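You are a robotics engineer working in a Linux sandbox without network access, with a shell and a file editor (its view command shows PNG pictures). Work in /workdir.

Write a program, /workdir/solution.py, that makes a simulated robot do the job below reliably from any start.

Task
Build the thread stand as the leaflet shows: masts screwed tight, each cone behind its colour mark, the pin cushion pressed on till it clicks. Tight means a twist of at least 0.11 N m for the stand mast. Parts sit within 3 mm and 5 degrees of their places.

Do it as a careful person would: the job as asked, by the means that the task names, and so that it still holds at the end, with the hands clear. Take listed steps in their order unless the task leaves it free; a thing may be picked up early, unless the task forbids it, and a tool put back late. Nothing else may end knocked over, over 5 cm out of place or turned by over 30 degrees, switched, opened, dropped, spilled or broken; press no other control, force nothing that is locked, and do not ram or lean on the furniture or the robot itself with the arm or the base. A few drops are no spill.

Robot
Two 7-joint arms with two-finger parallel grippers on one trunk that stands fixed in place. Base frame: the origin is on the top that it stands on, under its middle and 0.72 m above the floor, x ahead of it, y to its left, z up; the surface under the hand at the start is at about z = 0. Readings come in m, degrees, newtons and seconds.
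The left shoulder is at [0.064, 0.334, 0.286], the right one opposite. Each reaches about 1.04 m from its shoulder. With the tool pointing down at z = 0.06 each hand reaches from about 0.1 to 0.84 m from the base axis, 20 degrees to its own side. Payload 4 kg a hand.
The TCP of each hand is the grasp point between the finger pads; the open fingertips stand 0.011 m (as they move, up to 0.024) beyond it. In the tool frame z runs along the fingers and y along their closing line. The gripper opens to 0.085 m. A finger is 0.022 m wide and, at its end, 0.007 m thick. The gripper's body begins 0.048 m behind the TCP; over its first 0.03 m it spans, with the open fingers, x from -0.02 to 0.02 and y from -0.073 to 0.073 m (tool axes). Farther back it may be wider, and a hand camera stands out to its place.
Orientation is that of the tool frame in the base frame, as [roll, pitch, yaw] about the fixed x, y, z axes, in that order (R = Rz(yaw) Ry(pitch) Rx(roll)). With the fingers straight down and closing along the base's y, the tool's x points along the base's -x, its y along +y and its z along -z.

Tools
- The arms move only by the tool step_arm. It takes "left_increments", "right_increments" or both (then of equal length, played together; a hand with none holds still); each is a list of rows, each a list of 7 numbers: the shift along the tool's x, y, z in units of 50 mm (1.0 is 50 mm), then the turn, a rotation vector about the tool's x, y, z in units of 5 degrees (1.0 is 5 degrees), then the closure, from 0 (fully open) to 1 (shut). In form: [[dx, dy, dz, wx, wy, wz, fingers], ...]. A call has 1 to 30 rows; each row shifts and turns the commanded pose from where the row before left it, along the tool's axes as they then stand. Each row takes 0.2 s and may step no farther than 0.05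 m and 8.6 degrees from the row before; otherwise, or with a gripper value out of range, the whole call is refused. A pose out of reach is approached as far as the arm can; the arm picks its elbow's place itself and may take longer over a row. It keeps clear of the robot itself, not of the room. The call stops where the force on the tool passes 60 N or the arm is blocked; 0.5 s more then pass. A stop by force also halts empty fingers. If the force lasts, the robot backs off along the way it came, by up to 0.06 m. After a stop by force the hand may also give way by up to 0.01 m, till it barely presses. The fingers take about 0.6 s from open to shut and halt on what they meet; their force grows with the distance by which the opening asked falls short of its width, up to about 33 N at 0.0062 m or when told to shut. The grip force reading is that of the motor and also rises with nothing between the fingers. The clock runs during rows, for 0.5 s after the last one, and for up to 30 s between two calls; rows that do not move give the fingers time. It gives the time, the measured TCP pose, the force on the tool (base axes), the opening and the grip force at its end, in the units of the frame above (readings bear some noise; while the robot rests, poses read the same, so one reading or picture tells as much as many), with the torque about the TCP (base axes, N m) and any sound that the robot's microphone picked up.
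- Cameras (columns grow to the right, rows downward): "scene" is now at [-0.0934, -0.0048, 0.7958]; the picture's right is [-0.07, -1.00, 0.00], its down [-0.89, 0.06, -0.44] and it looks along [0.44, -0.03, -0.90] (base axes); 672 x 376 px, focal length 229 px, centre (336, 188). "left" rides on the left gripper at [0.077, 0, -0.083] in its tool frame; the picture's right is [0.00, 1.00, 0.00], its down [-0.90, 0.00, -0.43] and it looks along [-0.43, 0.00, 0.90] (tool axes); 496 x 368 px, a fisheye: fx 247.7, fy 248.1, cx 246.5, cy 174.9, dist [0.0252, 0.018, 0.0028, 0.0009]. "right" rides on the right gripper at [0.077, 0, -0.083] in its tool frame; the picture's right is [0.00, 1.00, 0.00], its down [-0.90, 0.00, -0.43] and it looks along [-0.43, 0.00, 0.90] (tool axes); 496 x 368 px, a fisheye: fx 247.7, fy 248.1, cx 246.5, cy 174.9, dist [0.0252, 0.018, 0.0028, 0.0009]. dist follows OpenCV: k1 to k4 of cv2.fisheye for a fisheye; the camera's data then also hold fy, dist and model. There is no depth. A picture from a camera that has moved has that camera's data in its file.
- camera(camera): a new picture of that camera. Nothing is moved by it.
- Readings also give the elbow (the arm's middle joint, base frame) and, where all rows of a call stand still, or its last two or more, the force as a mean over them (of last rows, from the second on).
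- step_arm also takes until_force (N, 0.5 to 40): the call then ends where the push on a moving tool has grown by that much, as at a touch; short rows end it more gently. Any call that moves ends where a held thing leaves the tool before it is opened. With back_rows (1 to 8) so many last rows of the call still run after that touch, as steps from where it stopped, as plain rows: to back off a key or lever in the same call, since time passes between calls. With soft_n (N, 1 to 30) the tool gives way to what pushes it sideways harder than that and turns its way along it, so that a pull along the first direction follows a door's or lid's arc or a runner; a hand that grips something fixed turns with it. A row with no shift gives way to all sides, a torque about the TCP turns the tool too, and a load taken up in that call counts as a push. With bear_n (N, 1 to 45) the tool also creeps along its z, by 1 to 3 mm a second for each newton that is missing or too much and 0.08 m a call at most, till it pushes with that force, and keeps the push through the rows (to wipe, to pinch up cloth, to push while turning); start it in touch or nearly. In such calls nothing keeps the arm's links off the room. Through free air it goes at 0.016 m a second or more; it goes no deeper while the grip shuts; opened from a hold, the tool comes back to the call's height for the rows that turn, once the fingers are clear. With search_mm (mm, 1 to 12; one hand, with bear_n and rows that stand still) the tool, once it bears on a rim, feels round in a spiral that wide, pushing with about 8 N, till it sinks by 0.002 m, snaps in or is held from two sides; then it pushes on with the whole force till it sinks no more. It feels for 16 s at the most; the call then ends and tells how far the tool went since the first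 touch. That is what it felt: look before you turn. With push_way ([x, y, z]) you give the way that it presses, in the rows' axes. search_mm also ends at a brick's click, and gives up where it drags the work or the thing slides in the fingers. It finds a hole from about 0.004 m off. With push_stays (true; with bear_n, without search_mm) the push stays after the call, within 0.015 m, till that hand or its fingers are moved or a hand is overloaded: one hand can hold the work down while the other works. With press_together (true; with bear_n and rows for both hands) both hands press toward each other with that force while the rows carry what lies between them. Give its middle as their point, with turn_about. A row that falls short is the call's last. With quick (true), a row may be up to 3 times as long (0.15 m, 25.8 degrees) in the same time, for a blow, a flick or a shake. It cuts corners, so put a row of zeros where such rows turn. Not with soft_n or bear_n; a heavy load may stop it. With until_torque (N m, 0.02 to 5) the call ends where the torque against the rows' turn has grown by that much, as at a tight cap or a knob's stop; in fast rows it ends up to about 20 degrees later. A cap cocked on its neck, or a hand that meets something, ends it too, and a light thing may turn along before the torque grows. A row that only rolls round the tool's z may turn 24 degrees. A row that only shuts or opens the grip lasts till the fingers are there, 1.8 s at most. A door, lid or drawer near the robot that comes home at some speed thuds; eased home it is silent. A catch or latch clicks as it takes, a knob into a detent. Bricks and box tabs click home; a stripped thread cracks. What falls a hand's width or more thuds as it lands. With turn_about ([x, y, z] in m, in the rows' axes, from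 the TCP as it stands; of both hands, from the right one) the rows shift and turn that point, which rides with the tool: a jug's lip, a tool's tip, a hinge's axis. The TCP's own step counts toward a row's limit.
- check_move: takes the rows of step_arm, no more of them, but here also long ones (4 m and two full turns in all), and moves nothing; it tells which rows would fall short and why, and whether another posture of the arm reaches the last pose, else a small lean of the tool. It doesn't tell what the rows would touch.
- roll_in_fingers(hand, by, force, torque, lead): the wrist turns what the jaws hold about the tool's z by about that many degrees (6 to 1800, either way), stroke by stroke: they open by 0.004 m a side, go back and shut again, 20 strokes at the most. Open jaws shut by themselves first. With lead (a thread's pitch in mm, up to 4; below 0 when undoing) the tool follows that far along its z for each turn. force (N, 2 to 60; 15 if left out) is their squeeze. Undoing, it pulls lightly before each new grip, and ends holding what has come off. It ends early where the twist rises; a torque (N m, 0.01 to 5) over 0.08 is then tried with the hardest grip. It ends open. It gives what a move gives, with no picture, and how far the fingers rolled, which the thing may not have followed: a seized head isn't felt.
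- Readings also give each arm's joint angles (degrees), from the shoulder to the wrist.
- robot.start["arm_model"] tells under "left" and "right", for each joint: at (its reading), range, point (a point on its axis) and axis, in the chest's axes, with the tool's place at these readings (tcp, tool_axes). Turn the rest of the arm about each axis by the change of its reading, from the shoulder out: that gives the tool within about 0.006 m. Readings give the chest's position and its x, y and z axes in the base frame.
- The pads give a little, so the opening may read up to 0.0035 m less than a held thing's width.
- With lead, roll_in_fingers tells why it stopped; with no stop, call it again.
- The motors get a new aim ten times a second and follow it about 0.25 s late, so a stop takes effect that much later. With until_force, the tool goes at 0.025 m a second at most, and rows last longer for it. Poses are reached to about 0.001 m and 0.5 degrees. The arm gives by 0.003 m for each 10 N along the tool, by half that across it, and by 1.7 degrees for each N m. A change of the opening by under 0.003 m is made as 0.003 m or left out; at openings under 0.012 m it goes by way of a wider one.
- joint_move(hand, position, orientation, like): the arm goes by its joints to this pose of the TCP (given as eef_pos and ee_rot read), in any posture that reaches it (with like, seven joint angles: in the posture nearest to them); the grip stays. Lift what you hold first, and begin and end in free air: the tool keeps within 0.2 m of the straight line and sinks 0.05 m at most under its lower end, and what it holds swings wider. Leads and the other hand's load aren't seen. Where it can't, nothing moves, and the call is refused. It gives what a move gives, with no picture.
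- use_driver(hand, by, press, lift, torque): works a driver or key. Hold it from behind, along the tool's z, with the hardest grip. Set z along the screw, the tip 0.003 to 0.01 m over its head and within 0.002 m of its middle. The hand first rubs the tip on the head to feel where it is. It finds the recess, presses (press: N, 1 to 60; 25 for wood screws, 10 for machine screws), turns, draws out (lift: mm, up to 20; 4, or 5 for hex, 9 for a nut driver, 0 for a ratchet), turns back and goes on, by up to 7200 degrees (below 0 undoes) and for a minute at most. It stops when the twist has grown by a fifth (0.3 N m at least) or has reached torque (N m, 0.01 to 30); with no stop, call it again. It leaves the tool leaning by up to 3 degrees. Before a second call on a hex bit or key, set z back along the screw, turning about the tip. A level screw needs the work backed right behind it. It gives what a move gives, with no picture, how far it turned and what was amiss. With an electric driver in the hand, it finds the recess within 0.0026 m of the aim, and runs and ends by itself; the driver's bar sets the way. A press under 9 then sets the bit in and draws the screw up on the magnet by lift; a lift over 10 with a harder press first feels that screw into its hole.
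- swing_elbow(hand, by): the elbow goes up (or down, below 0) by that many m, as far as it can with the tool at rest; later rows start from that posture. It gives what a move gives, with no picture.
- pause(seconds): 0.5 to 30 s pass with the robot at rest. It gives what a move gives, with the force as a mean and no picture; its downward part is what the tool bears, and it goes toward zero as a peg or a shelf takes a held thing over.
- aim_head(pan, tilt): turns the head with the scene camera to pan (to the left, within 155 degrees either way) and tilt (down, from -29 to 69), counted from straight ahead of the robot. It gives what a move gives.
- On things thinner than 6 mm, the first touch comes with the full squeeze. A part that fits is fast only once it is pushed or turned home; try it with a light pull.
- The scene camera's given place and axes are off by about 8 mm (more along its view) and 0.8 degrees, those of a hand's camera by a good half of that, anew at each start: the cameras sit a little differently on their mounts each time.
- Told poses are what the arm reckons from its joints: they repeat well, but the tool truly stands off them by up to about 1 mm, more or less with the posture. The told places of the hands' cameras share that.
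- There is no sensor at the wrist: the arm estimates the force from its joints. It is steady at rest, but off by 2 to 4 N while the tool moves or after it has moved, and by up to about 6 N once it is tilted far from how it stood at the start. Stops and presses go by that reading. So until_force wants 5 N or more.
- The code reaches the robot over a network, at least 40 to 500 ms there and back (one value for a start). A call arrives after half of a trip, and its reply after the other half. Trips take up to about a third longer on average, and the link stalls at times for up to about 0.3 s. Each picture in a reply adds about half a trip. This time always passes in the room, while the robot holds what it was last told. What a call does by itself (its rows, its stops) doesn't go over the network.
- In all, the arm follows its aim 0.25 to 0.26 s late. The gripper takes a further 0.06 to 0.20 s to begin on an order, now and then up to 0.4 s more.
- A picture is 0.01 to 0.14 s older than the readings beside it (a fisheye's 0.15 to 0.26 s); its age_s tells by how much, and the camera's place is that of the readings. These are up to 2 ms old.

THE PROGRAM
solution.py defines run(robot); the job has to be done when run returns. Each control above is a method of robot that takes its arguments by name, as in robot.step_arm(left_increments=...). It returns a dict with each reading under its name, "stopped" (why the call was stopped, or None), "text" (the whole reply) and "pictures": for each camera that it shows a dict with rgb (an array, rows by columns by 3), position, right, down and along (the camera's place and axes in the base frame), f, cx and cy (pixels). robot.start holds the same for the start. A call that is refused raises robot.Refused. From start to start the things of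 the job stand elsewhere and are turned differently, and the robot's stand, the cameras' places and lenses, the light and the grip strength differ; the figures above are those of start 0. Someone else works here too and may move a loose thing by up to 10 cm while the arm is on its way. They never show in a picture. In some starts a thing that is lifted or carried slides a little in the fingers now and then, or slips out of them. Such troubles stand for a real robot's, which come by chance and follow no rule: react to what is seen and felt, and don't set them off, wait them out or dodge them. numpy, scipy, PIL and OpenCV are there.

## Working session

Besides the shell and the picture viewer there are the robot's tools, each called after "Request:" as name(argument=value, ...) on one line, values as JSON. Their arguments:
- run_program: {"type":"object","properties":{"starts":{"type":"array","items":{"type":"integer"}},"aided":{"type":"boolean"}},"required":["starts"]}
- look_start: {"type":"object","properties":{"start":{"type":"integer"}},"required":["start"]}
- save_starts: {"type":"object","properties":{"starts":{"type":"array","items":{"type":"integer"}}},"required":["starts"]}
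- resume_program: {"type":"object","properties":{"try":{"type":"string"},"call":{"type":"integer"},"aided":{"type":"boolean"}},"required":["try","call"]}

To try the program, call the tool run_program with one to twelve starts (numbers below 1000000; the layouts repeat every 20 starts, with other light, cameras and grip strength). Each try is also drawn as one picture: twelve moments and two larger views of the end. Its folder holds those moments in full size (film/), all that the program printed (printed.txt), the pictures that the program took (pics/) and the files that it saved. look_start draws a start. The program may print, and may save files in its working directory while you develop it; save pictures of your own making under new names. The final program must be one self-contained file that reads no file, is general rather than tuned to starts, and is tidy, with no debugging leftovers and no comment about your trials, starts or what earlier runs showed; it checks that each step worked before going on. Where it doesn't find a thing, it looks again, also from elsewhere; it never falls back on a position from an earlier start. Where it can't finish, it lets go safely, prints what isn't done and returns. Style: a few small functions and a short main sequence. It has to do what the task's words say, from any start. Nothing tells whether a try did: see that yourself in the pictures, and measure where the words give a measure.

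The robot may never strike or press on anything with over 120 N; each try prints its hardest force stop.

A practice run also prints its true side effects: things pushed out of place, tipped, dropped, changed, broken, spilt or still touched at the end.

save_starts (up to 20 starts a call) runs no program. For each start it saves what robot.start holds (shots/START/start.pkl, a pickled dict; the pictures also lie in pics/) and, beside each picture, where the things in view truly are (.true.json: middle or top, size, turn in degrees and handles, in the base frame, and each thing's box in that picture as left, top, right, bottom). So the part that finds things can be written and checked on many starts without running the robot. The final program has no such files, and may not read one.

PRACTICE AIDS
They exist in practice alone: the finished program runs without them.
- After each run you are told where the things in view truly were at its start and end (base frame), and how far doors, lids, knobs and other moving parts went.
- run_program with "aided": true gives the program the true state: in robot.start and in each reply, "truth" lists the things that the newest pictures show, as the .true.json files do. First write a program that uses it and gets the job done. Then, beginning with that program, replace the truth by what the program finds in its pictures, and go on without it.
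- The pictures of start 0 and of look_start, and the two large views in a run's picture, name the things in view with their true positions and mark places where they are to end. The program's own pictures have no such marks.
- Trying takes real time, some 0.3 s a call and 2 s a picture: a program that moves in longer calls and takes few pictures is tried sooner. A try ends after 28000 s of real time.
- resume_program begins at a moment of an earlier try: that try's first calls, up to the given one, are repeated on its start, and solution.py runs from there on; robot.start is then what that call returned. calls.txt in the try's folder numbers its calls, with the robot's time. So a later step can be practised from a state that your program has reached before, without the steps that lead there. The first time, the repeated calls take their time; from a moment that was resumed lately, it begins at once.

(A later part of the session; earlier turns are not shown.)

View /tmp/s.png

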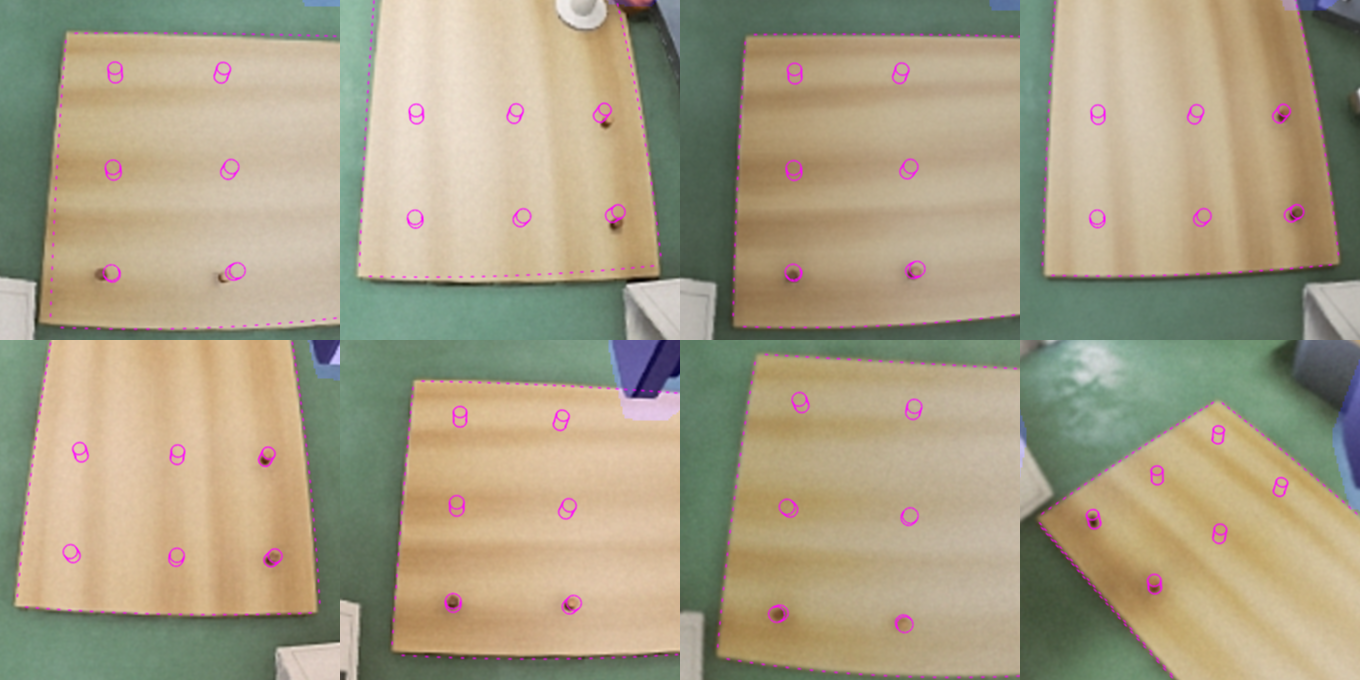

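```bash
cd /workdir && ls && wc -l src/*.py && cat build.sh && cat src/a_geometry.py src/b_shapes.py
```

```text
build.sh
dev
dev.txt
pics
runs
shots
solution.py
src
start0
tab.py
   88 src/a_geometry.py
  155 src/b_shapes.py
  259 src/c_vision.py
  191 src/d_hand.py
  303 src/e_table.py
  388 src/f_job.py
   64 src/survey0.py
 1448 total
#!/bin/bash
# build.sh [drop probability] [names]
cd /workdir; cat src/[a-z]_*.py dev/logwrap.py > solution.py; echo "_DROP, _WHICH = ${1:-0}, '${2:-}'.split(',')" >> solution.py; python3 -c "import ast;ast.parse(open('/workdir/solution.py').read())"
"""Builds the thread stand: masts, spindles, holders, thimble, pin cushion, cones, guide bar.

Lengths are in metres, angles in degrees, and poses are 4 x 4 matrices in the robot's base frame.
"""
import copy
import itertools

import cv2
import numpy as np
from scipy import ndimage
from scipy.spatial.transform import Rotation

MM = 0.001
UP = np.array([0.0, 0.0, 1.0])


class Trouble(Exception):
    """A step did not work out."""


class Gone(Trouble):
    """A part has been moved, or has slipped away."""


class OutOfReach(Trouble):
    """An arm fell short of a pose."""


# ---------------------------------------------------------------- poses

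def pose(at=(0, 0, 0), turn=(0, 0, 0)):
    """The pose at a point, turned by a rotation vector."""
    T = np.eye(4)
    T[:3, :3], T[:3, 3] = Rotation.from_rotvec(turn, degrees=True).as_matrix(), at
    return T


def yawed(angle):
    return pose(turn=angle * UP)


def lifted(T, height):
    return pose(height * UP) @ T


def apply(T, points):
    return np.asarray(points) @ T[:3, :3].T + T[:3, 3]


def inverse(T):
    return np.linalg.inv(T)


def turn_of(T):
    return Rotation.from_matrix(T[:3, :3]).as_rotvec(degrees=True)


def tilt_of(axis):
    """The rotation vector that takes the vertical to this axis."""
    hinge = np.cross(UP, axis) + (1e-9, 0, 0)
    return hinge / norm(hinge) * np.degrees(np.arctan2(norm(hinge), axis[2]))


def lies(T):
    return abs(T[2, 2]) < 0.9


def between(a, b, share):
    """The pose that lies a share of the way from one to another."""
    return pose(a[:3, 3] + share * (b - a)[:3, 3], share * turn_of(b @ inverse(a))) @ pose(-a[:3, 3]) @ a


def norm(v):
    return np.sqrt(np.einsum("...i,...i", v, v))


def grid(*ranges):
    return np.stack(np.meshgrid(*ranges, indexing="ij"), -1).reshape(-1, len(ranges))


def box(x, y, z, step=8 * MM):
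    """Points that fill a box."""
    return grid(*[np.linspace(a, b, int(np.ceil(abs(b - a) / step)) + 1) for a, b in (x, y, z)])


def circle(radius, z, count):
    a = np.linspace(0, 2 * np.pi, count, endpoint=False)
    return np.c_[radius * np.cos(a), radius * np.sin(a), np.full(count, z)]


# ---------------------------------------------------------------- shapes of the parts

# Each material's look under even light: mean and spread of log brightness, log red/green, log blue/green.
PAINT = {
    "mat": (0, -0.22, -0.2, 0.5, 0.08, 0.06),
    "wood": (0.4, 0.1, -0.27, 0.25, 0.06, 0.1),
    "plate": (0.25, -0.06, 0, 0.4, 0.05, 0.05),
    "steel": (0.1, 0.02, -0.08, 0.6, 0.07, 0.08),
    "white": (0.58, 0, -0.05, 0.25, 0.04, 0.05),
    "black": (-0.6, 0.02, -0.12, 0.35, 0.08, 0.08),
    "teak": (0.15, 0.24, -0.26, 0.3, 0.08, 0.13),
    "gold": (-0.15, 0.19, -0.63, 0.35, 0.11, 0.25),
    "orange": (0.2, 0.3, -0.62, 0.25, 0.1, 0.17),
    "card": (0.24, 0.04, -0.19, 0.25, 0.06, 0.08),
    "blue": (-0.3, -0.02, 0.2, 0.45, 0.08, 0.14),
    "red": (-0.35, 0.57, -0.15, 0.45, 0.2, 0.09),
    "cream": (0.38, 0.03, -0.17, 0.28, 0.05, 0.07),
    "green": (-0.35, -0.14, -0.34, 0.45, 0.11, 0.08),
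}
THREADS = ("blue", "red", "cream", "green")


class Turned:
    """A solid of revolution, from its section: rows of radius and height in mm, and the paint up to the next row.

    `paint` is what it is known by from afar. `tilts` are the ways in which it may rest other than upright; the last lies.
    """

    def __init__(self, section, paint, tilts):
        corners, paints = np.array([row[:2] for row in section]) * MM, [row[2] for row in section]
        self.radius, self.height = corners.max(0)
        self.pieces = [np.vstack([circle(*a, 24), circle(*b, 24)]) for a, b in zip(corners, corners[1:])]
        self.points, self.paint = np.vstack(self.pieces), paint
        self.core = np.vstack([piece for piece, own in zip(self.pieces, paints) if own == paint] or self.pieces)
        self.rests = [self.resting(tilt) for tilt in (0, *tilts)]
        self.tipped = self.resting(0.67 * np.degrees(np.arctan2(self.radius, 0.4 * self.height)))
        self.attitudes = [T for tilt in range(0, 181, 10) for T in self.resting(tilt)]
        self.solid = np.zeros((800, 200), np.uint8)
        cv2.fillPoly(self.solid, [np.int32(corners * 4000 + 0.5)], 1)
        self.solid = cv2.erode(self.solid, np.ones((5, 5)))
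        slopes = np.diff(corners, axis=0)
        slopes = np.vstack([slopes[-1], slopes, slopes[0]])
        slopes = slopes[:, ::-1] * (1, -1) / norm(slopes)[:, None]
        self.rims, *self.flanks = (np.vstack([circle(*row, int(6 + 1500 * r)) for row, (r, _) in zip(rows, corners) if r > 0])
                                   for rows in (corners, slopes, slopes[1:]))
        skin = [(*point, *(b - a) / norm(b - a), own) for a, b, own in zip(corners, corners[1:], paints)
                for point in np.linspace(a, b, 2 * int(norm(b - a) / (4 * MM)) + 3)[1::2]]
        self.walls = np.array([row[:4] for row in skin if row[3] > 0.1])
        painted = [row for row in skin if row[4]][::2]
        self.spots = np.vstack([circle(r, z, 12) for r, z, *_ in painted] + [np.zeros((0, 3))])
        self.normals = np.vstack([circle(dz, -dr, 12) for _, _, dr, dz, _ in painted] + [np.zeros((0, 3))])
        self.paints = np.repeat([row[4] for row in painted], 12)

    def resting(self, tilt):
        """Its poses all round when it rests on the origin at some tilt."""
        rest, count = pose(turn=(0, tilt, 0)), 1 + int(np.sin(np.radians(tilt)) * (20 + 500 * self.height))
        foot = (apply(rest, self.core)[:, 0].mean(), 0, apply(rest, self.points)[:, 2].min())
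        return [yawed(360 * k / count) @ pose(np.negative(foot)) @ rest for k in range(count)]

    def seen(self, points, eye):
        way = (eye - points) / norm(eye - points)[:, None]
        rays = points[:, None] + way[:, None] * np.linspace(1.5 * MM, 1.1 * self.height + self.radius, 40)[:, None]
        r, z = np.int32(np.hypot(rays[..., 0], rays[..., 1]) * 4000), np.int32(rays[..., 2] * 4000)
        return ~(self.solid[z.clip(0, 799), r.clip(0, 199)] * (z > 0)).any(1)

    def features(self, eye):
        """What an eye sees of it: edge points with their directions, and surface points with their paints."""
        r, z, dr, dz = self.walls.T
        reach = (r + dr / dz * (eye[2] - z)) / (norm(eye[:2]) + 1e-9)
        r, z, dr, dz, reach = np.tile(np.c_[self.walls, reach][abs(reach) < 0.97], (2, 1)).T
        angle = np.arctan2(eye[1], eye[0]) + np.arccos(reach) * np.repeat([1, -1], len(reach) // 2)
        (below, above), way = self.flanks, eye - self.rims
        rims = self.rims[((below * above).sum(1) < 0.9) | ((below * way).sum(1) * (above * way).sum(1) < 0)]
        edges = np.vstack([rims, np.c_[r * np.cos(angle), r * np.sin(angle), z]])
        ways = np.vstack([np.cross(UP, rims), np.c_[dr * np.cos(angle), dr * np.sin(angle), dz]])
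        keep = self.seen(edges, eye)
        facing = (self.normals * (eye - self.spots)).sum(1) > 0.3 * norm(eye - self.spots)
        facing[facing] = self.seen(self.spots[facing], eye)
        return edges[keep], ways[keep], self.spots[facing], self.paints[facing]


class Slab:
    """A box with its origin under its middle, and with patches on its top: x, y, half sizes or radius, paint."""

    def __init__(self, size, paint, patches=()):
        x, y, self.height = np.array(size) * (MM / 2, MM / 2, MM)
        self.radius = np.hypot(x, y)
        self.points = box((-x, x), (-y, y), (0, self.height), 0.03)
        self.pieces, self.paint, self.core = [self.points], paint, self.points[self.points[:, 2] == self.height]
        ways = sorted(np.arange(-90, 90, 2), key=abs)
        self.rests = [[yawed(way) for way in some] for some in (ways[:7], ways[7:])]
        self.tipped = self.rests[0]
        self.attitudes = [yawed(way) @ pose(turn=(0, tilt, 0)) for way in ways[::2] for tilt in range(-40, 41, 4)]
        self.rim, self.rim_ways = self.outline(x, y, 8 * MM)
        top = [(self.rim, self.rim_ways)]
        spots = box((-0.9 * x, 0.9 * x), (-0.7 * y, 0.7 * y), (0, 0), 0.04)
        self.paints = [paint] * len(spots)
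        for u, v, half, patch in patches:
            centre = np.array([u, v, 0]) * MM
            if np.ndim(half):
                edge, way = self.outline(half[0] * MM, half[1] * MM, 3 * MM)
            else:
                edge = circle(half * MM, 0, 12)
                way = np.cross(UP, edge)
            top.append((edge + centre, way))
            if patch:
                spots = np.vstack([spots, centre + 0.7 * edge[::3]])
                self.paints += [patch] * len(edge[::3])
        self.edges, self.ways = (np.vstack(rows) for rows in zip(*top))
        self.edges, self.spots = self.edges + self.height * UP, spots + self.height * UP

    @staticmethod
    def outline(x, y, step):
        corners = np.array([(-x, -y, 0), (x, -y, 0), (x, y, 0), (-x, y, 0), (-x, -y, 0)])
        sides = [np.linspace(a, b, int(norm(b - a) / step) + 2)[1:-1] for a, b in zip(corners, corners[1:])]
        return np.vstack(sides), np.repeat(np.diff(corners, axis=0), [len(s) for s in sides], axis=0)

    def features(self, eye):
        outward = np.cross(self.rim_ways, UP) / norm(self.rim_ways)[:, None]
        keep = (outward * (eye - self.rim)).sum(1) > 0.1 * norm(eye - self.rim)
        return (np.vstack([self.edges, self.rim[keep]]), np.vstack([self.ways, self.rim_ways[keep]]),
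                self.spots, np.array(self.paints))


def middle_of(shape, T):
    return apply(T, shape.height / 2 * UP)


HOLES = (-108, -36, 36, 108)
BASE = Slab((290, 160, 20), "plate", [(x, 0, 4.4, None) for x in HOLES] + [(x, -34, (17, 5), None) for x in HOLES])
BAR = Slab((270, 22, 6), "teak", [(x, 0, 5.5, "white") for x in (-90, -30, 30, 90)]
           + [(x, 0, 3.7, None) for x in (-120, 120)])
RACK = Slab((234, 24, 14), "teak")
BLOCK = Slab((8, 54, 8), "teak")
TRAY = Slab((300, 220, 8), "wood")
MAST = Turned([(0, 0, None), (12.5, 0, None), (12.5, 18, None), (5.6, 23.5, None), (5.6, 100, None),
               (10.8, 100, "black"), (10.8, 125.5, "black"), (3, 125.5, None), (3, 138, None), (0, 138, None)],
              "black", (91,))
SPINDLE = Turned([(0, 0, None), (3.1, 0, None), (4, 1.5, None), (4, 58.5, None), (3.1, 60, None), (0, 60, None)],
                 "steel", (90,))
SUNK_SPINDLE = Turned([(0, 13.9, None), (4.6, 14, None), (4, 14, None), (4, 58.5, None), (3.1, 60, None), (0, 60, None)],
                      "steel", ())
PEG = Turned([(0, 0, None), (5, 0, None), (5, 14, None), (0, 14, None)], "steel", ())
DOWELS = [(x, y, 8) for x in (30, 110) for y in (-71, 4, 74)]
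HOLDER = Turned([(4.4, 0, "white"), (23, 0, "white"), (23, 5.3, "white"), (10.4, 5.3, "white"), (10.4, 30, "white"),
                 (8, 32, "white"), (4.4, 32, None), (4.4, 0, None)], "white", (17, 180, 115))
THIMBLE = Turned([(0, 0, None), (9, 0, "gold"), (8.2, 19.3, None), (7.8, 20.2, None), (6.8, 21.3, "gold"),
                  (5.2, 22.2, None), (2.8, 22.9, None), (0, 23, None)], "gold", (92,))
CUSHION = Turned([(4.3, 0, "teak"), (17, 0, None), (17, 15, None), (18.5, 15, "orange"), (18.5, 19, "orange"),
                  (15, 25.7, "orange"), (0, 29, None)], "orange", (17, 180, 86))
CONES = {thread: Turned([(11.2, 0, "card"), (13, 0, None), (22, 4, thread), (17.6, 56.5, thread), (13, 60.4, "card"),
                         (13, 66, "card"), (11.2, 66, None), (11.2, 0, None)], thread, (17, 94))
         for thread in THREADS}
```

```bash
cd /workdir && cat src/c_vision.py src/d_hand.py
```

```text
# ---------------------------------------------------------------- seeing

class View:
    """A picture with its camera; `mount` is that camera's correction: a shift and a turn in its own axes."""

    def __init__(self, picture, mount):
        self.picture, self.mount = picture, mount
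        self.told = np.eye(4)
        axes = np.transpose([picture[key] for key in ("right", "down", "along")])
        self.told[:3, :3], self.told[:3, 3] = Rotation.from_matrix(axes).as_matrix(), picture["position"]
        rgb = cv2.GaussianBlur(np.float32(picture["rgb"]), (0, 0), 0.7) + 15
        logs = np.log(rgb)
        red, green, blue = cv2.split(logs)
        self.colour = np.dstack([logs.mean(2), red - green, blue - green])
        mat = (green > red + 0.1) & (green > blue + 0.03)
        self.colour -= np.median(self.colour[mat], 0) - PAINT["mat"][:3] if mat.mean() > 0.02 else (4.8, 0, 0)
        light = 32 * cv2.GaussianBlur(rgb.mean(2), (0, 0), 8)[..., None]
        dx, dy = cv2.Scharr(rgb, -1, 1, 0) / light, cv2.Scharr(rgb, -1, 0, 1) / light
        self.tensor = np.dstack([(dx * dx - dy * dy).sum(2), 2 * (dx * dy).sum(2), (dx * dx + dy * dy).sum(2)])
        self.lines = self.tensor[..., :2] / (self.tensor[..., 2:] + np.float32(EDGE ** 2))
        self.odd = 1 - np.maximum(likeness(self.colour, ["mat"]), likeness(self.colour, ["wood"]))
        self.open = np.pad(np.ones_like(red[3:-3, 3:-3]), 3)

    def striking(self):
        return self.odd * (2 * cv2.GaussianBlur(norm(self.lines), (0, 0), 4)).clip(0, 1)

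    def since(self, earlier):
        """The same view with those edges dimmed that an earlier view from the same place showed as well."""
        view, ground = copy.copy(self), self.eye * (1, 1, 0) + box((-0.15, 0.15), (-0.15, 0.15), (0.01, 0.01), 0.1)
        warp = cv2.findHomography(earlier.project(ground), self.project(ground))[0]
        old = cv2.warpPerspective(earlier.lines * earlier.open[..., None], warp, self.open.shape[::-1])
        same = np.max([(np.roll(old, shift, (0, 1)) * self.lines).sum(-1) for shift in grid((-1, 0, 1), (-1, 0, 1))], 0)
        view.lines = self.lines * (1 - same / (norm(self.lines) ** 2 + 1e-9)).clip(0.25, 1)[..., None]
        return view

    def behind(self, pieces):
        """The same view without what these convex clouds of points hide."""
        view, mask = copy.copy(self), np.ones_like(self.open)
        for points in pieces:
            cv2.fillConvexPoly(mask, cv2.convexHull(np.int32(self.project(points))), 0)
        view.open = self.open * cv2.erode(mask, np.ones((7, 7)))
        return view

    @property
    def pose(self):
        return self.told @ pose(self.mount[:3], self.mount[3:])

    @property
    def eye(self):
        return self.pose[:3, 3]

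    def project(self, points):
        c, camera = self.picture, self.pose
        v = (points - camera[:3, 3]) @ camera[:3, :3]
        if "dist" in c:
            r = norm(v[..., :2]) + 1e-9
            angle = np.arctan2(r, v[..., 2])
            scale = angle * np.polyval([*c["dist"][::-1], 1], angle ** 2) / r
        else:
            scale = 1 / np.maximum(v[..., 2], 1e-3)
        return v[..., :2] * scale[..., None] * (c["f"], c.get("fy", c["f"])) + (c["cx"], c["cy"])

    def shifts(self, points):
        """Pixels of points, and how they shift with each metre along x, y and z."""
        uv = self.project(points)
        return uv, (self.project(points[:, None] + 1e-4 * np.eye(3)) - uv[:, None]) / 1e-4


EDGE = 0.04


def sample(image, uv, how=cv2.INTER_LINEAR):
    return cv2.remap(image, np.float32(uv), None, how)


def likeness(colours, paints):
    look = np.float32([PAINT[paint] for paint in paints])
    return np.exp(-0.125 * (((colours - look[:, :3]) / look[:, 3:]) ** 2).sum(-1))


def sight(view, shape, T):
    """Edge points of a shape at a pose, with their pixels, shifts and normals, and its painted spots."""
    edges, ways, spots, paints = shape.features(apply(inverse(T), view.eye))
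    edges = apply(T, edges)
    uv, shift = view.shifts(edges)
    normal = np.einsum("ni,nij->nj", ways @ T[:3, :3].T, shift)[:, ::-1] * (1, -1)
    return edges, uv, shift, normal / (norm(normal)[:, None] + 1e-9), apply(T, spots), paints


def doubled(normal):
    return np.float32(np.c_[normal[:, 0] ** 2 - normal[:, 1] ** 2, 2 * normal.prod(1)])


def agreement(shape, T, views, moves=np.zeros((1, 3)), by_paint=True):
    """How well the pictures bear out a shape at a pose, from 0 to 1, for each of some small moves of it."""
    sums = np.zeros((4, len(moves)))
    for view in views:
        _, uv, shift, normal, spots, paints = sight(view, shape, T)
        uv = uv + np.tensordot(moves, shift, (1, 1))
        seen = sample(view.open, uv) / len(normal)
        sums[:2] += (seen * (sample(view.lines, uv) * doubled(normal)).sum(-1)).sum(1), seen.sum(1)
        if by_paint and len(spots):
            uv, shift = view.shifts(spots)
            uv = uv + np.tensordot(moves, shift, (1, 1))
            seen = sample(view.open, uv) / len(spots)
            sums[2:] += (seen * likeness(sample(view.colour, uv), paints)).sum(1), seen.sum(1)
    return sums[0].clip(0) / (sums[1] + 0.08 + 0.07 * len(views)) * (sums[2] + 0.02) / (sums[3] + 0.02)


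def edge_offsets(view, uv, normal, reach):
    """How far along each normal the picture's edge lies, in pixels, and how clear it is."""
    steps = np.arange(-2 * reach, 2 * reach + 0.6, 0.5)
    line = uv[:, None] + normal[:, None] * steps[:, None]
    tensor = sample(view.tensor, line, cv2.INTER_CUBIC)
    across = (tensor[..., :2] * doubled(normal)[:, None]).sum(-1)
    slope = np.sqrt((tensor[..., 2] + across).clip(1e-9))
    before, here, after = slope[:, :-2], slope[:, 1:-1], slope[:, 2:]
    clear = (across / (tensor[..., 2].clip(0) + EDGE ** 2)).clip(0) * sample(view.open, line)
    clear = clear[:, 1:-1] * (here > before) * (here >= after)
    offset = steps[1:-1] + 0.25 * (after - before) / np.maximum(2 * here - before - after, 1e-9)
    pick = np.arange(len(uv)), (clear * np.sqrt(here) / (1 + (offset / reach) ** 2)).argmax(1)
    return offset[pick].clip(-2 * reach, 2 * reach), clear[pick] ** 2


def fit(shape, T, views, slack, frame=np.eye(4), mount_slack=None, reaches=(4, 4, 3, 2, 2, 1.5, 1, 1)):
    """Moves a shape till its edges lie on the pictures' edges; `slack` tells how free its six ways in `frame` are.

    With `mount_slack` the mount of the views' camera is fitted along with it.
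    """
    prior = 1 / np.r_[slack, np.zeros(6) if mount_slack is None else mount_slack].clip(1e-9) ** 2
    moved = np.r_[np.zeros(6), np.zeros(6) if mount_slack is None else views[0].mount]
    axes = frame[:3, :3]
    for reach in reaches:
        matrix, vector = np.diag(prior), -prior * moved
        middle = middle_of(shape, T)
        for view in views:
            points, uv, shift, normal, _, _ = sight(view, shape, T)
            offset, clear = edge_offsets(view, uv, normal, reach)
            pull = np.einsum("nij,nj->ni", shift, normal)
            rows = np.hstack([pull @ axes, np.radians(np.cross(points - middle, pull)) @ axes,
                              -pull @ view.pose[:3, :3], -np.radians(np.cross(points - view.eye, pull)) @ view.pose[:3, :3]])
            weighed = rows.T * clear / (1 + (1.5 * offset / reach) ** 2) ** 2
            matrix, vector = matrix + weighed @ rows, vector + weighed @ offset
        step = np.linalg.solve(matrix, vector)
        moved += step
        T = pose(middle + axes @ step[:3], axes @ step[3:6]) @ pose(-middle) @ T
        if mount_slack is not None:
            views[0].mount[:] = moved[6:]
    return T


# ---------------------------------------------------------------- finding things on the table

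CELL = 2.5 * MM
CELLS = np.stack(np.meshgrid(np.arange(-0.05, 0.75, CELL), np.arange(-0.8, 0.8, CELL), 0, indexing="ij"), -1)[:, :, 0]


def cells_of(points):
    index = np.int32((points[..., :2] - CELLS[0, 0, :2]) / CELL + 0.5).clip(0, np.subtract(CELLS.shape[:2], 1))
    return index[..., 0], index[..., 1]


def relief(things):
    """The height of some shapes at their poses over each cell of the table."""
    heights = np.zeros(CELLS.shape[:2], np.float32)
    for piece in sorted((apply(T, piece) for shape, T in things for piece in shape.pieces), key=lambda p: p[:, 2].max()):
        cv2.fillConvexPoly(heights, cv2.convexHull(np.column_stack(cells_of(piece)[::-1])), piece[:, 2].max())
    return heights


def disc(radius):
    return cv2.getStructuringElement(cv2.MORPH_ELLIPSE, (2 * round(radius / CELL) + 1,) * 2)


def shown(views, paint, points):
    """How much a map of points looks like a paint in the views that see them."""
    votes, count = 0, 0.5
    for view in views:
        uv = view.project(points)
        seen = sample(view.open, uv)
        weight = 1 if paint in ("mat", "wood", "plate") else sample(view.striking(), uv)
        votes, count = votes + seen * weight * likeness(sample(view.colour, uv), [paint]), count + seen
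    return cv2.GaussianBlur(votes / count, (0, 0), 2)


def score_of(entry):
    return entry[0]


def search(shape, rests, views, floor, zone):
    """The best poses of a shape that rests in one of some ways on the floor map, within a zone; the best first."""
    places = CELLS + floor[..., None] * UP
    votes = shown(views, shape.paint, places + apply(rests[0], shape.core).mean(0))
    moves, found = CELL * grid(range(-6, 7), range(-6, 7), [0]), []
    for rest in rests:
        outline = np.int32(np.round(apply(rest, shape.core)[:, 1::-1] / CELL))
        kernel = np.zeros((2 * abs(outline).max() + 1,) * 2, np.float32)
        cv2.fillConvexPoly(kernel, cv2.convexHull(outline + len(kernel) // 2), 1)
        covered = zone * cv2.filter2D(votes, -1, kernel / kernel.sum())
        peaks = (covered == cv2.dilate(covered, np.ones((9, 9)))) & (covered > 0.2 * covered.max() + 0.01)
        for place in places[peaks][np.argsort(-covered[peaks])[:6 + 24 // len(rests)]]:
            scores = agreement(shape, pose(place) @ rest, views, moves) * zone[cells_of(place + moves)]
            found.append((scores.max(), pose(place + moves[scores.argmax()]) @ rest))
    return sorted(found, key=score_of, reverse=True)


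def refine(shape, T, views):
    """The exact pose of a shape that rests about there."""
    if isinstance(shape, Slab):
        return fit(shape, T, views, (0.005, 0.005, 0.0003, 0, 0, 2))
    free = fit(shape, T, views, (0.005, 0.005, 0.002, 5, 5, 5)) if T[2, 2] < 0.999 else T
    if free[2, 2] > 0.99:
        return fit(shape, pose(free[:3, 3]), views, (0.005, 0.005, 0.0005, 0, 0, 0))
    flat = fit(shape, T, views, (0.005, 0.005, 0.0003, 0, 0, 4))
    return flat if lies(T) and 1.1 * agreement(shape, flat, views)[0] > agreement(shape, free, views)[0] else free


def find(shape, views, floor, zone, enough=0.4):
    """The score and the pose of a shape in a zone; the rarer ways to rest are tried where the common ones fit badly."""
    best = 0, None
    for rests in shape.rests:
        if best[0] < enough or len(rests) < 20:
            for _, T in search(shape, rests, views, floor, zone)[:5]:
                T = refine(shape, T, views)
                odds = zone[cells_of(apply(T, shape.core.mean(0)))] * (1 if T[2, 2] > 0.999 else 0.93)
                best = max(best, (odds * agreement(shape, T, views)[0], T), key=score_of)
    return best


def leanings(shape, middle, views):
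    """The likeliest poses of a shape near a point, however it is tilted."""
    moves, tries = 3 * MM * grid(range(-5, 6), range(-5, 6), range(-3, 4)), []
    for T in shape.attitudes:
        T = pose(middle - middle_of(shape, T)) @ T
        scores = agreement(shape, T, views, moves)
        tries.append((scores.max(), pose(moves[scores.argmax()]) @ T))
    return [fit(shape, T, views, (0.005, 0.005, 0.005, 8, 8, 8), reaches=np.geomspace(reach, 1, 10))
            for (_, T), reach in itertools.product(sorted(tries, key=score_of)[-10:], (4, 9))]


def calibrate(views, guess):
    """Fits a hand camera's mount together with the base that its views show; gives the base's pose."""
    tries, mount = [], views[0].mount
    for shift, turn in itertools.product(circle(0.01, 0, 3), (0, 180)):
        mount[:] = 0
        T = fit(BASE, pose(shift) @ guess @ yawed(turn), views, (0.03, 0.03, 0, 0, 0, 3),
                mount_slack=(0.005, 0.005, 0.01, 0.5, 0.5, 0.5), reaches=np.geomspace(16, 1, 25))
        tries.append((agreement(BASE, T, views)[0], T, mount.copy()))
    score, T, mount[:] = max(tries, key=score_of)
    return score, T


def clutter(views, floor):
    """Heights to allow for wherever the pictures show neither the bare mat nor the floor's trays."""
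    bare = (shown(views, "mat", CELLS) > 0.45) | (floor > 0)
    taken = cv2.morphologyEx(np.uint8(~bare), cv2.MORPH_OPEN, disc(0.04))
    return np.float32(taken * (2.3 * CELL * ndimage.distance_transform_edt(taken)).clip(0.11, 0.29))


# ---------------------------------------------------------------- the arms

STROKE, EYE = 0.085, (0.077, 0, -0.083)
UPPER_ARM, FOREARM, WRIST = 0.4208, 0.3143, 0.3095
DOWN = np.diag([-1.0, 1, -1, 1])
HAND_BODY = np.vstack([box((-0.055, -0.03), (-0.02, 0.02), (-0.125, -0.085)),
                       box((0.03, 0.102), (-0.022, 0.022), (-0.117, -0.072)),
                       box((0.04, 0.085), (-0.045, 0.045), (-0.175, -0.135))]
                      + [circle(0.04 if z > -0.13 else 0.046, z, 32) for z in np.arange(-0.36, -0.09, 0.013)])


def fingertip(opening):
    """How far the fingertips stand beyond the TCP."""
    return np.sqrt(0.0571 ** 2 - (opening / 2 - 0.005) ** 2) - 0.0321


def fingers(opening):
    """The fingers and the palm as convex clouds of points in the tool's frame."""
    y, z = opening / 2, fingertip(opening)
    pad = np.vstack([box((-0.011, 0.011), (y, y + 0.008), (z - 0.0375, z), 4 * MM),
                     box((-0.011, 0.011), (y + 0.015,) * 2, (z - 0.0375, z - 0.02))])
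    knuckle = box((-0.018, 0.018), (y + 0.003, y + 0.032), (z - 0.06, z - 0.041))
    link = box((-0.018, 0.018), (0.012, 0.066 + 0.25 * y), (-0.095, -0.05))
    palm = box((-0.02, 0.03), (-0.03, 0.03), (-0.1, -0.06))
    return [piece * (1, side, 1) for piece in (pad, knuckle, link) for side in (1, -1)] + [palm]


def hand(opening):
    return np.vstack(fingers(opening) + [HAND_BODY])


class Grasp:
    """The tool's pose on a part, the width that it grips and how wide it opens; what it costs, and more so at a seat."""

    def __init__(self, tool, width, gape, effort=0, seating=np.inf):
        self.tool, self.width, self.gape, self.effort, self.seating = tool, width, gape, effort, seating
        self.cloud, self.tips = hand(gape), np.vstack(fingers(width)[:2])

    def moved(self, tool):
        return Grasp(tool, self.width, self.gape)


def line(start, goal, step):
    """Poses on the straight way to a goal, in even steps."""
    count = int(max(norm((goal - start)[:3, 3]) / step, norm(turn_of(goal @ inverse(start))) / 8)) + 1
    return [between(start, goal, (k + 1) / count) for k in range(count)]


def sunk(points, heights):
    """How deep the deepest of some points lies under a map of heights."""
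    return (heights[cells_of(points)] - points[:, 2]).max()


class Arm:
    """One arm with its gripper, its camera and its last readings."""

    def __init__(self, robot, name):
        self.robot, self.name, self.side = robot, name, 1 if name == "left" else -1
        self.shoulder = np.add(robot.start["chest position"], (0.064, 0.334 * self.side, 0))
        self.mount, self.closure, self.heard = np.zeros(6), 0.0, ""
        self.held, self.grasp, self.parked = None, None, 0
        self.read(robot.start)
        self.aim, self.goal, self.shunned = self.tool, self.tool, []

    def rest(self, bearing):
        """A pose out of the way, at a bearing outward from the shoulder."""
        return pose((*self.shoulder[:2], 0.33), bearing * self.side * UP) @ pose((0.39, 0, 0), 110 * self.side * UP) @ DOWN

    def read(self, reply):
        self.reply, self.tool = reply, pose(reply[f"{self.name}_eef_pos"])
        self.tool[:3, :3] = Rotation.from_euler("xyz", reply[f"{self.name}_ee_rot"], degrees=True).as_matrix()
        self.opening, self.twist = reply[f"{self.name}_opening"], reply[f"{self.name}_ft_torque"][2]
        self.force, self.wound = np.array(reply[f"{self.name}_ft_force"]), abs(reply[f"{self.name}_joint angles"][2])
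        self.heard += str(reply.get("heard", ""))

    @property
    def hold(self):
        """The held part's pose in the tool's frame."""
        return inverse(self.grasp.tool)

    def empty(self):
        return self.opening < self.grasp.width - 5 * MM

    def view(self):
        picture = self.robot.camera(camera=self.name)["pictures"][self.name]
        return View(picture, self.mount).behind([apply(self.tool, piece) for piece in fingers(self.opening)])

    def split(self, T):
        """A tool pose as the wrist's place from the shoulder, the tool's tilt, and its yaw within the wrist's range."""
        wrist, tilt = T[:3, 3] - WRIST * T[:3, 2] - self.shoulder, tilt_of(-T[:3, 2])
        bearing = np.degrees(np.arctan2(wrist[1], wrist[0]))
        return np.r_[wrist, tilt, (turn_of(pose(turn=-tilt) @ T @ DOWN)[2] - bearing) % 360 + bearing]

    def join(self, state):
        return pose(self.shoulder + state[:3], state[3:6]) @ yawed(state[6]) @ DOWN @ pose(WRIST * UP)

    def posture(self, T):
        """The joint angles for a tool pose with the elbow up, the elbow's place, and the span from shoulder to wrist."""
        wrist = T[:3, 3] - WRIST * T[:3, 2] - self.shoulder
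        span, bearing = norm(wrist), np.arctan2(wrist[1], wrist[0])
        rise = np.arccos(np.clip((UPPER_ARM ** 2 + span ** 2 - FOREARM ** 2) / (2 * UPPER_ARM * span), -1, 1))
        bend = np.arccos(np.clip((span ** 2 - UPPER_ARM ** 2 - FOREARM ** 2) / (2 * UPPER_ARM * FOREARM), -1, 1))
        dip = np.arccos(wrist[2] / span) - rise
        upper, fore = Rotation.from_euler("ZY", [(bearing, dip), (bearing, dip + bend)]).as_matrix()
        M = fore.T @ T[:3, :3]
        angles = [-self.side * bearing, dip, 0, bend, self.side * np.arctan2(M[1, 2], M[0, 2]),
                  np.arccos(M[2, 2]), self.side * np.arctan2(-M[2, 1], M[2, 0])]
        return np.degrees(angles), self.shoulder + UPPER_ARM * upper[:, 2], span

    def strain(self, T):
        """How near a tool pose takes the arm to its limits: little at ease, infinite beyond them."""
        angles, _, span = self.posture(T)
        winding = self.split(T)[6] + self.side * angles[0]
        room = np.array([(span - 0.255) / 0.02, (0.72 - span) / 0.03, (100 - abs(angles[0])) / 15,
                         (90 - abs(angles[4])) / 20, (48 - abs(angles[5] - 64)) / 8,
                         (150 - abs(angles[6])) / 20, (150 - abs(winding - 180)) / 10])
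        return 1.5 * np.exp(-room).sum() if room.min() > 0 else np.inf

    def follow(self, poses, **limits):
        """Takes the tool through these poses; tells whether it was stopped on the way."""
        steps = [inverse(a) @ b for a, b in zip([self.aim] + poses, poses)]
        rows = [np.r_[step[:3, 3] / 0.05, turn_of(step) / 5, self.closure].tolist() for step in steps]
        for first in range(0, len(rows), 30):
            self.read(self.robot.step_arm(**{f"{self.name}_increments": rows[first:first + 30]}, **limits))
            self.aim = self.tool
            if "out of reach" in self.reply["text"]:
                raise OutOfReach(f"the {self.name} arm cannot reach where it should go")
            if self.held and "left the tool" in self.reply["text"]:
                raise Gone(f"the {self.held.name} has slipped out of the fingers")
            if self.reply["stopped"]:
                return True
        if norm((self.tool - poses[-1])[:3, 3]) < 3 * MM:
            self.aim = between(poses[-1], self.tool, 0.3)
        return False

    def move(self, goal, step=0.012):
        """A straight move through free air."""
        self.glide(line(self.aim, goal, step))

    def glide(self, poses):
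        if self.follow(poses + poses[-1:] * 2):
            raise Trouble(f"the {self.name} arm was stopped: {self.reply['stopped']}")

    def feel(self, goal, step, force):
        """A straight move that ends at a touch; tells whether there was one."""
        return self.follow(line(self.aim, goal, step), until_force=force)

    def grope(self, width):
        """Feels round for a hole under what the hand presses down."""
        self.follow([self.aim] * 2, bear_n=8, search_mm=width / MM, push_way=(-self.aim[2, :3]).tolist())
        self.aim = self.tool

    def grip(self, opening):
        self.closure = float(np.clip(1 - opening / STROKE, 0, 1))
        self.follow([self.aim])

    def jump(self, T):
        """Goes by the joints to a pose in free air, and ends with the elbow up."""
        self.read(self.robot.joint_move(hand=self.name, position=T[:3, 3].tolist(), like=self.posture(T)[0].tolist(),
                                        orientation=Rotation.from_matrix(T[:3, :3]).as_euler("xyz", True).tolist()))
        self.aim = self.tool

    def route(self, stops):
        """Poses through these states of `split`; the wrist swings round the shoulder where it would cut too near."""
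        poses = [self.join(stops[0])]
        for a, b in zip(stops, stops[1:]):
            for state in np.linspace(a, b, int(max(norm((b - a)[:3]) / 0.035, norm((b - a)[3:]) / 7)) + 2)[1:]:
                state[:2] *= max(1, min(norm(a[:2]), norm(b[:2]), 0.3) / norm(state[:2]))
                poses.append(self.join(state))
        return poses

    def travel(self, goal, heights):
        """Goes up, across and down to a goal, with the hand and what it holds over a map of heights."""
        cloud = np.vstack([hand(self.opening)] + ([apply(self.hold, self.held.shape.points)] if self.held else []))
        start, end, self.goal = self.split(self.aim), self.split(goal), goal
        hub = np.r_[0.3, -0.2 * self.side, start[2], 0, 0, 0]
        for stops in ([start, end], [start, np.r_[hub, start[6]], np.r_[hub, end[6]], end]):
            poses = self.route(stops)
            levels = [T[2, 3] + max(0, sunk(apply(T, cloud), heights) + 0.015) for T in poses]
            if max(levels) < 0.5:
                break
        else:
            raise Trouble(f"the {self.name} hand has no free way")
        levels = ndimage.maximum_filter1d(levels, 5)
        levels = np.minimum(np.maximum.accumulate(levels), np.maximum.accumulate(levels[::-1])[::-1])
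        corners = [lifted(T, height - T[2, 3]) for T, height in zip(poses, levels)]
        across = [T for a, b in zip([self.aim] + corners, corners) for T in line(a, b, 0.02 if self.held or b[2, 3] < 0.2 else 0.04)]
        self.parked = 0
        self.glide(across + line(corners[-1], goal, 0.012))
```

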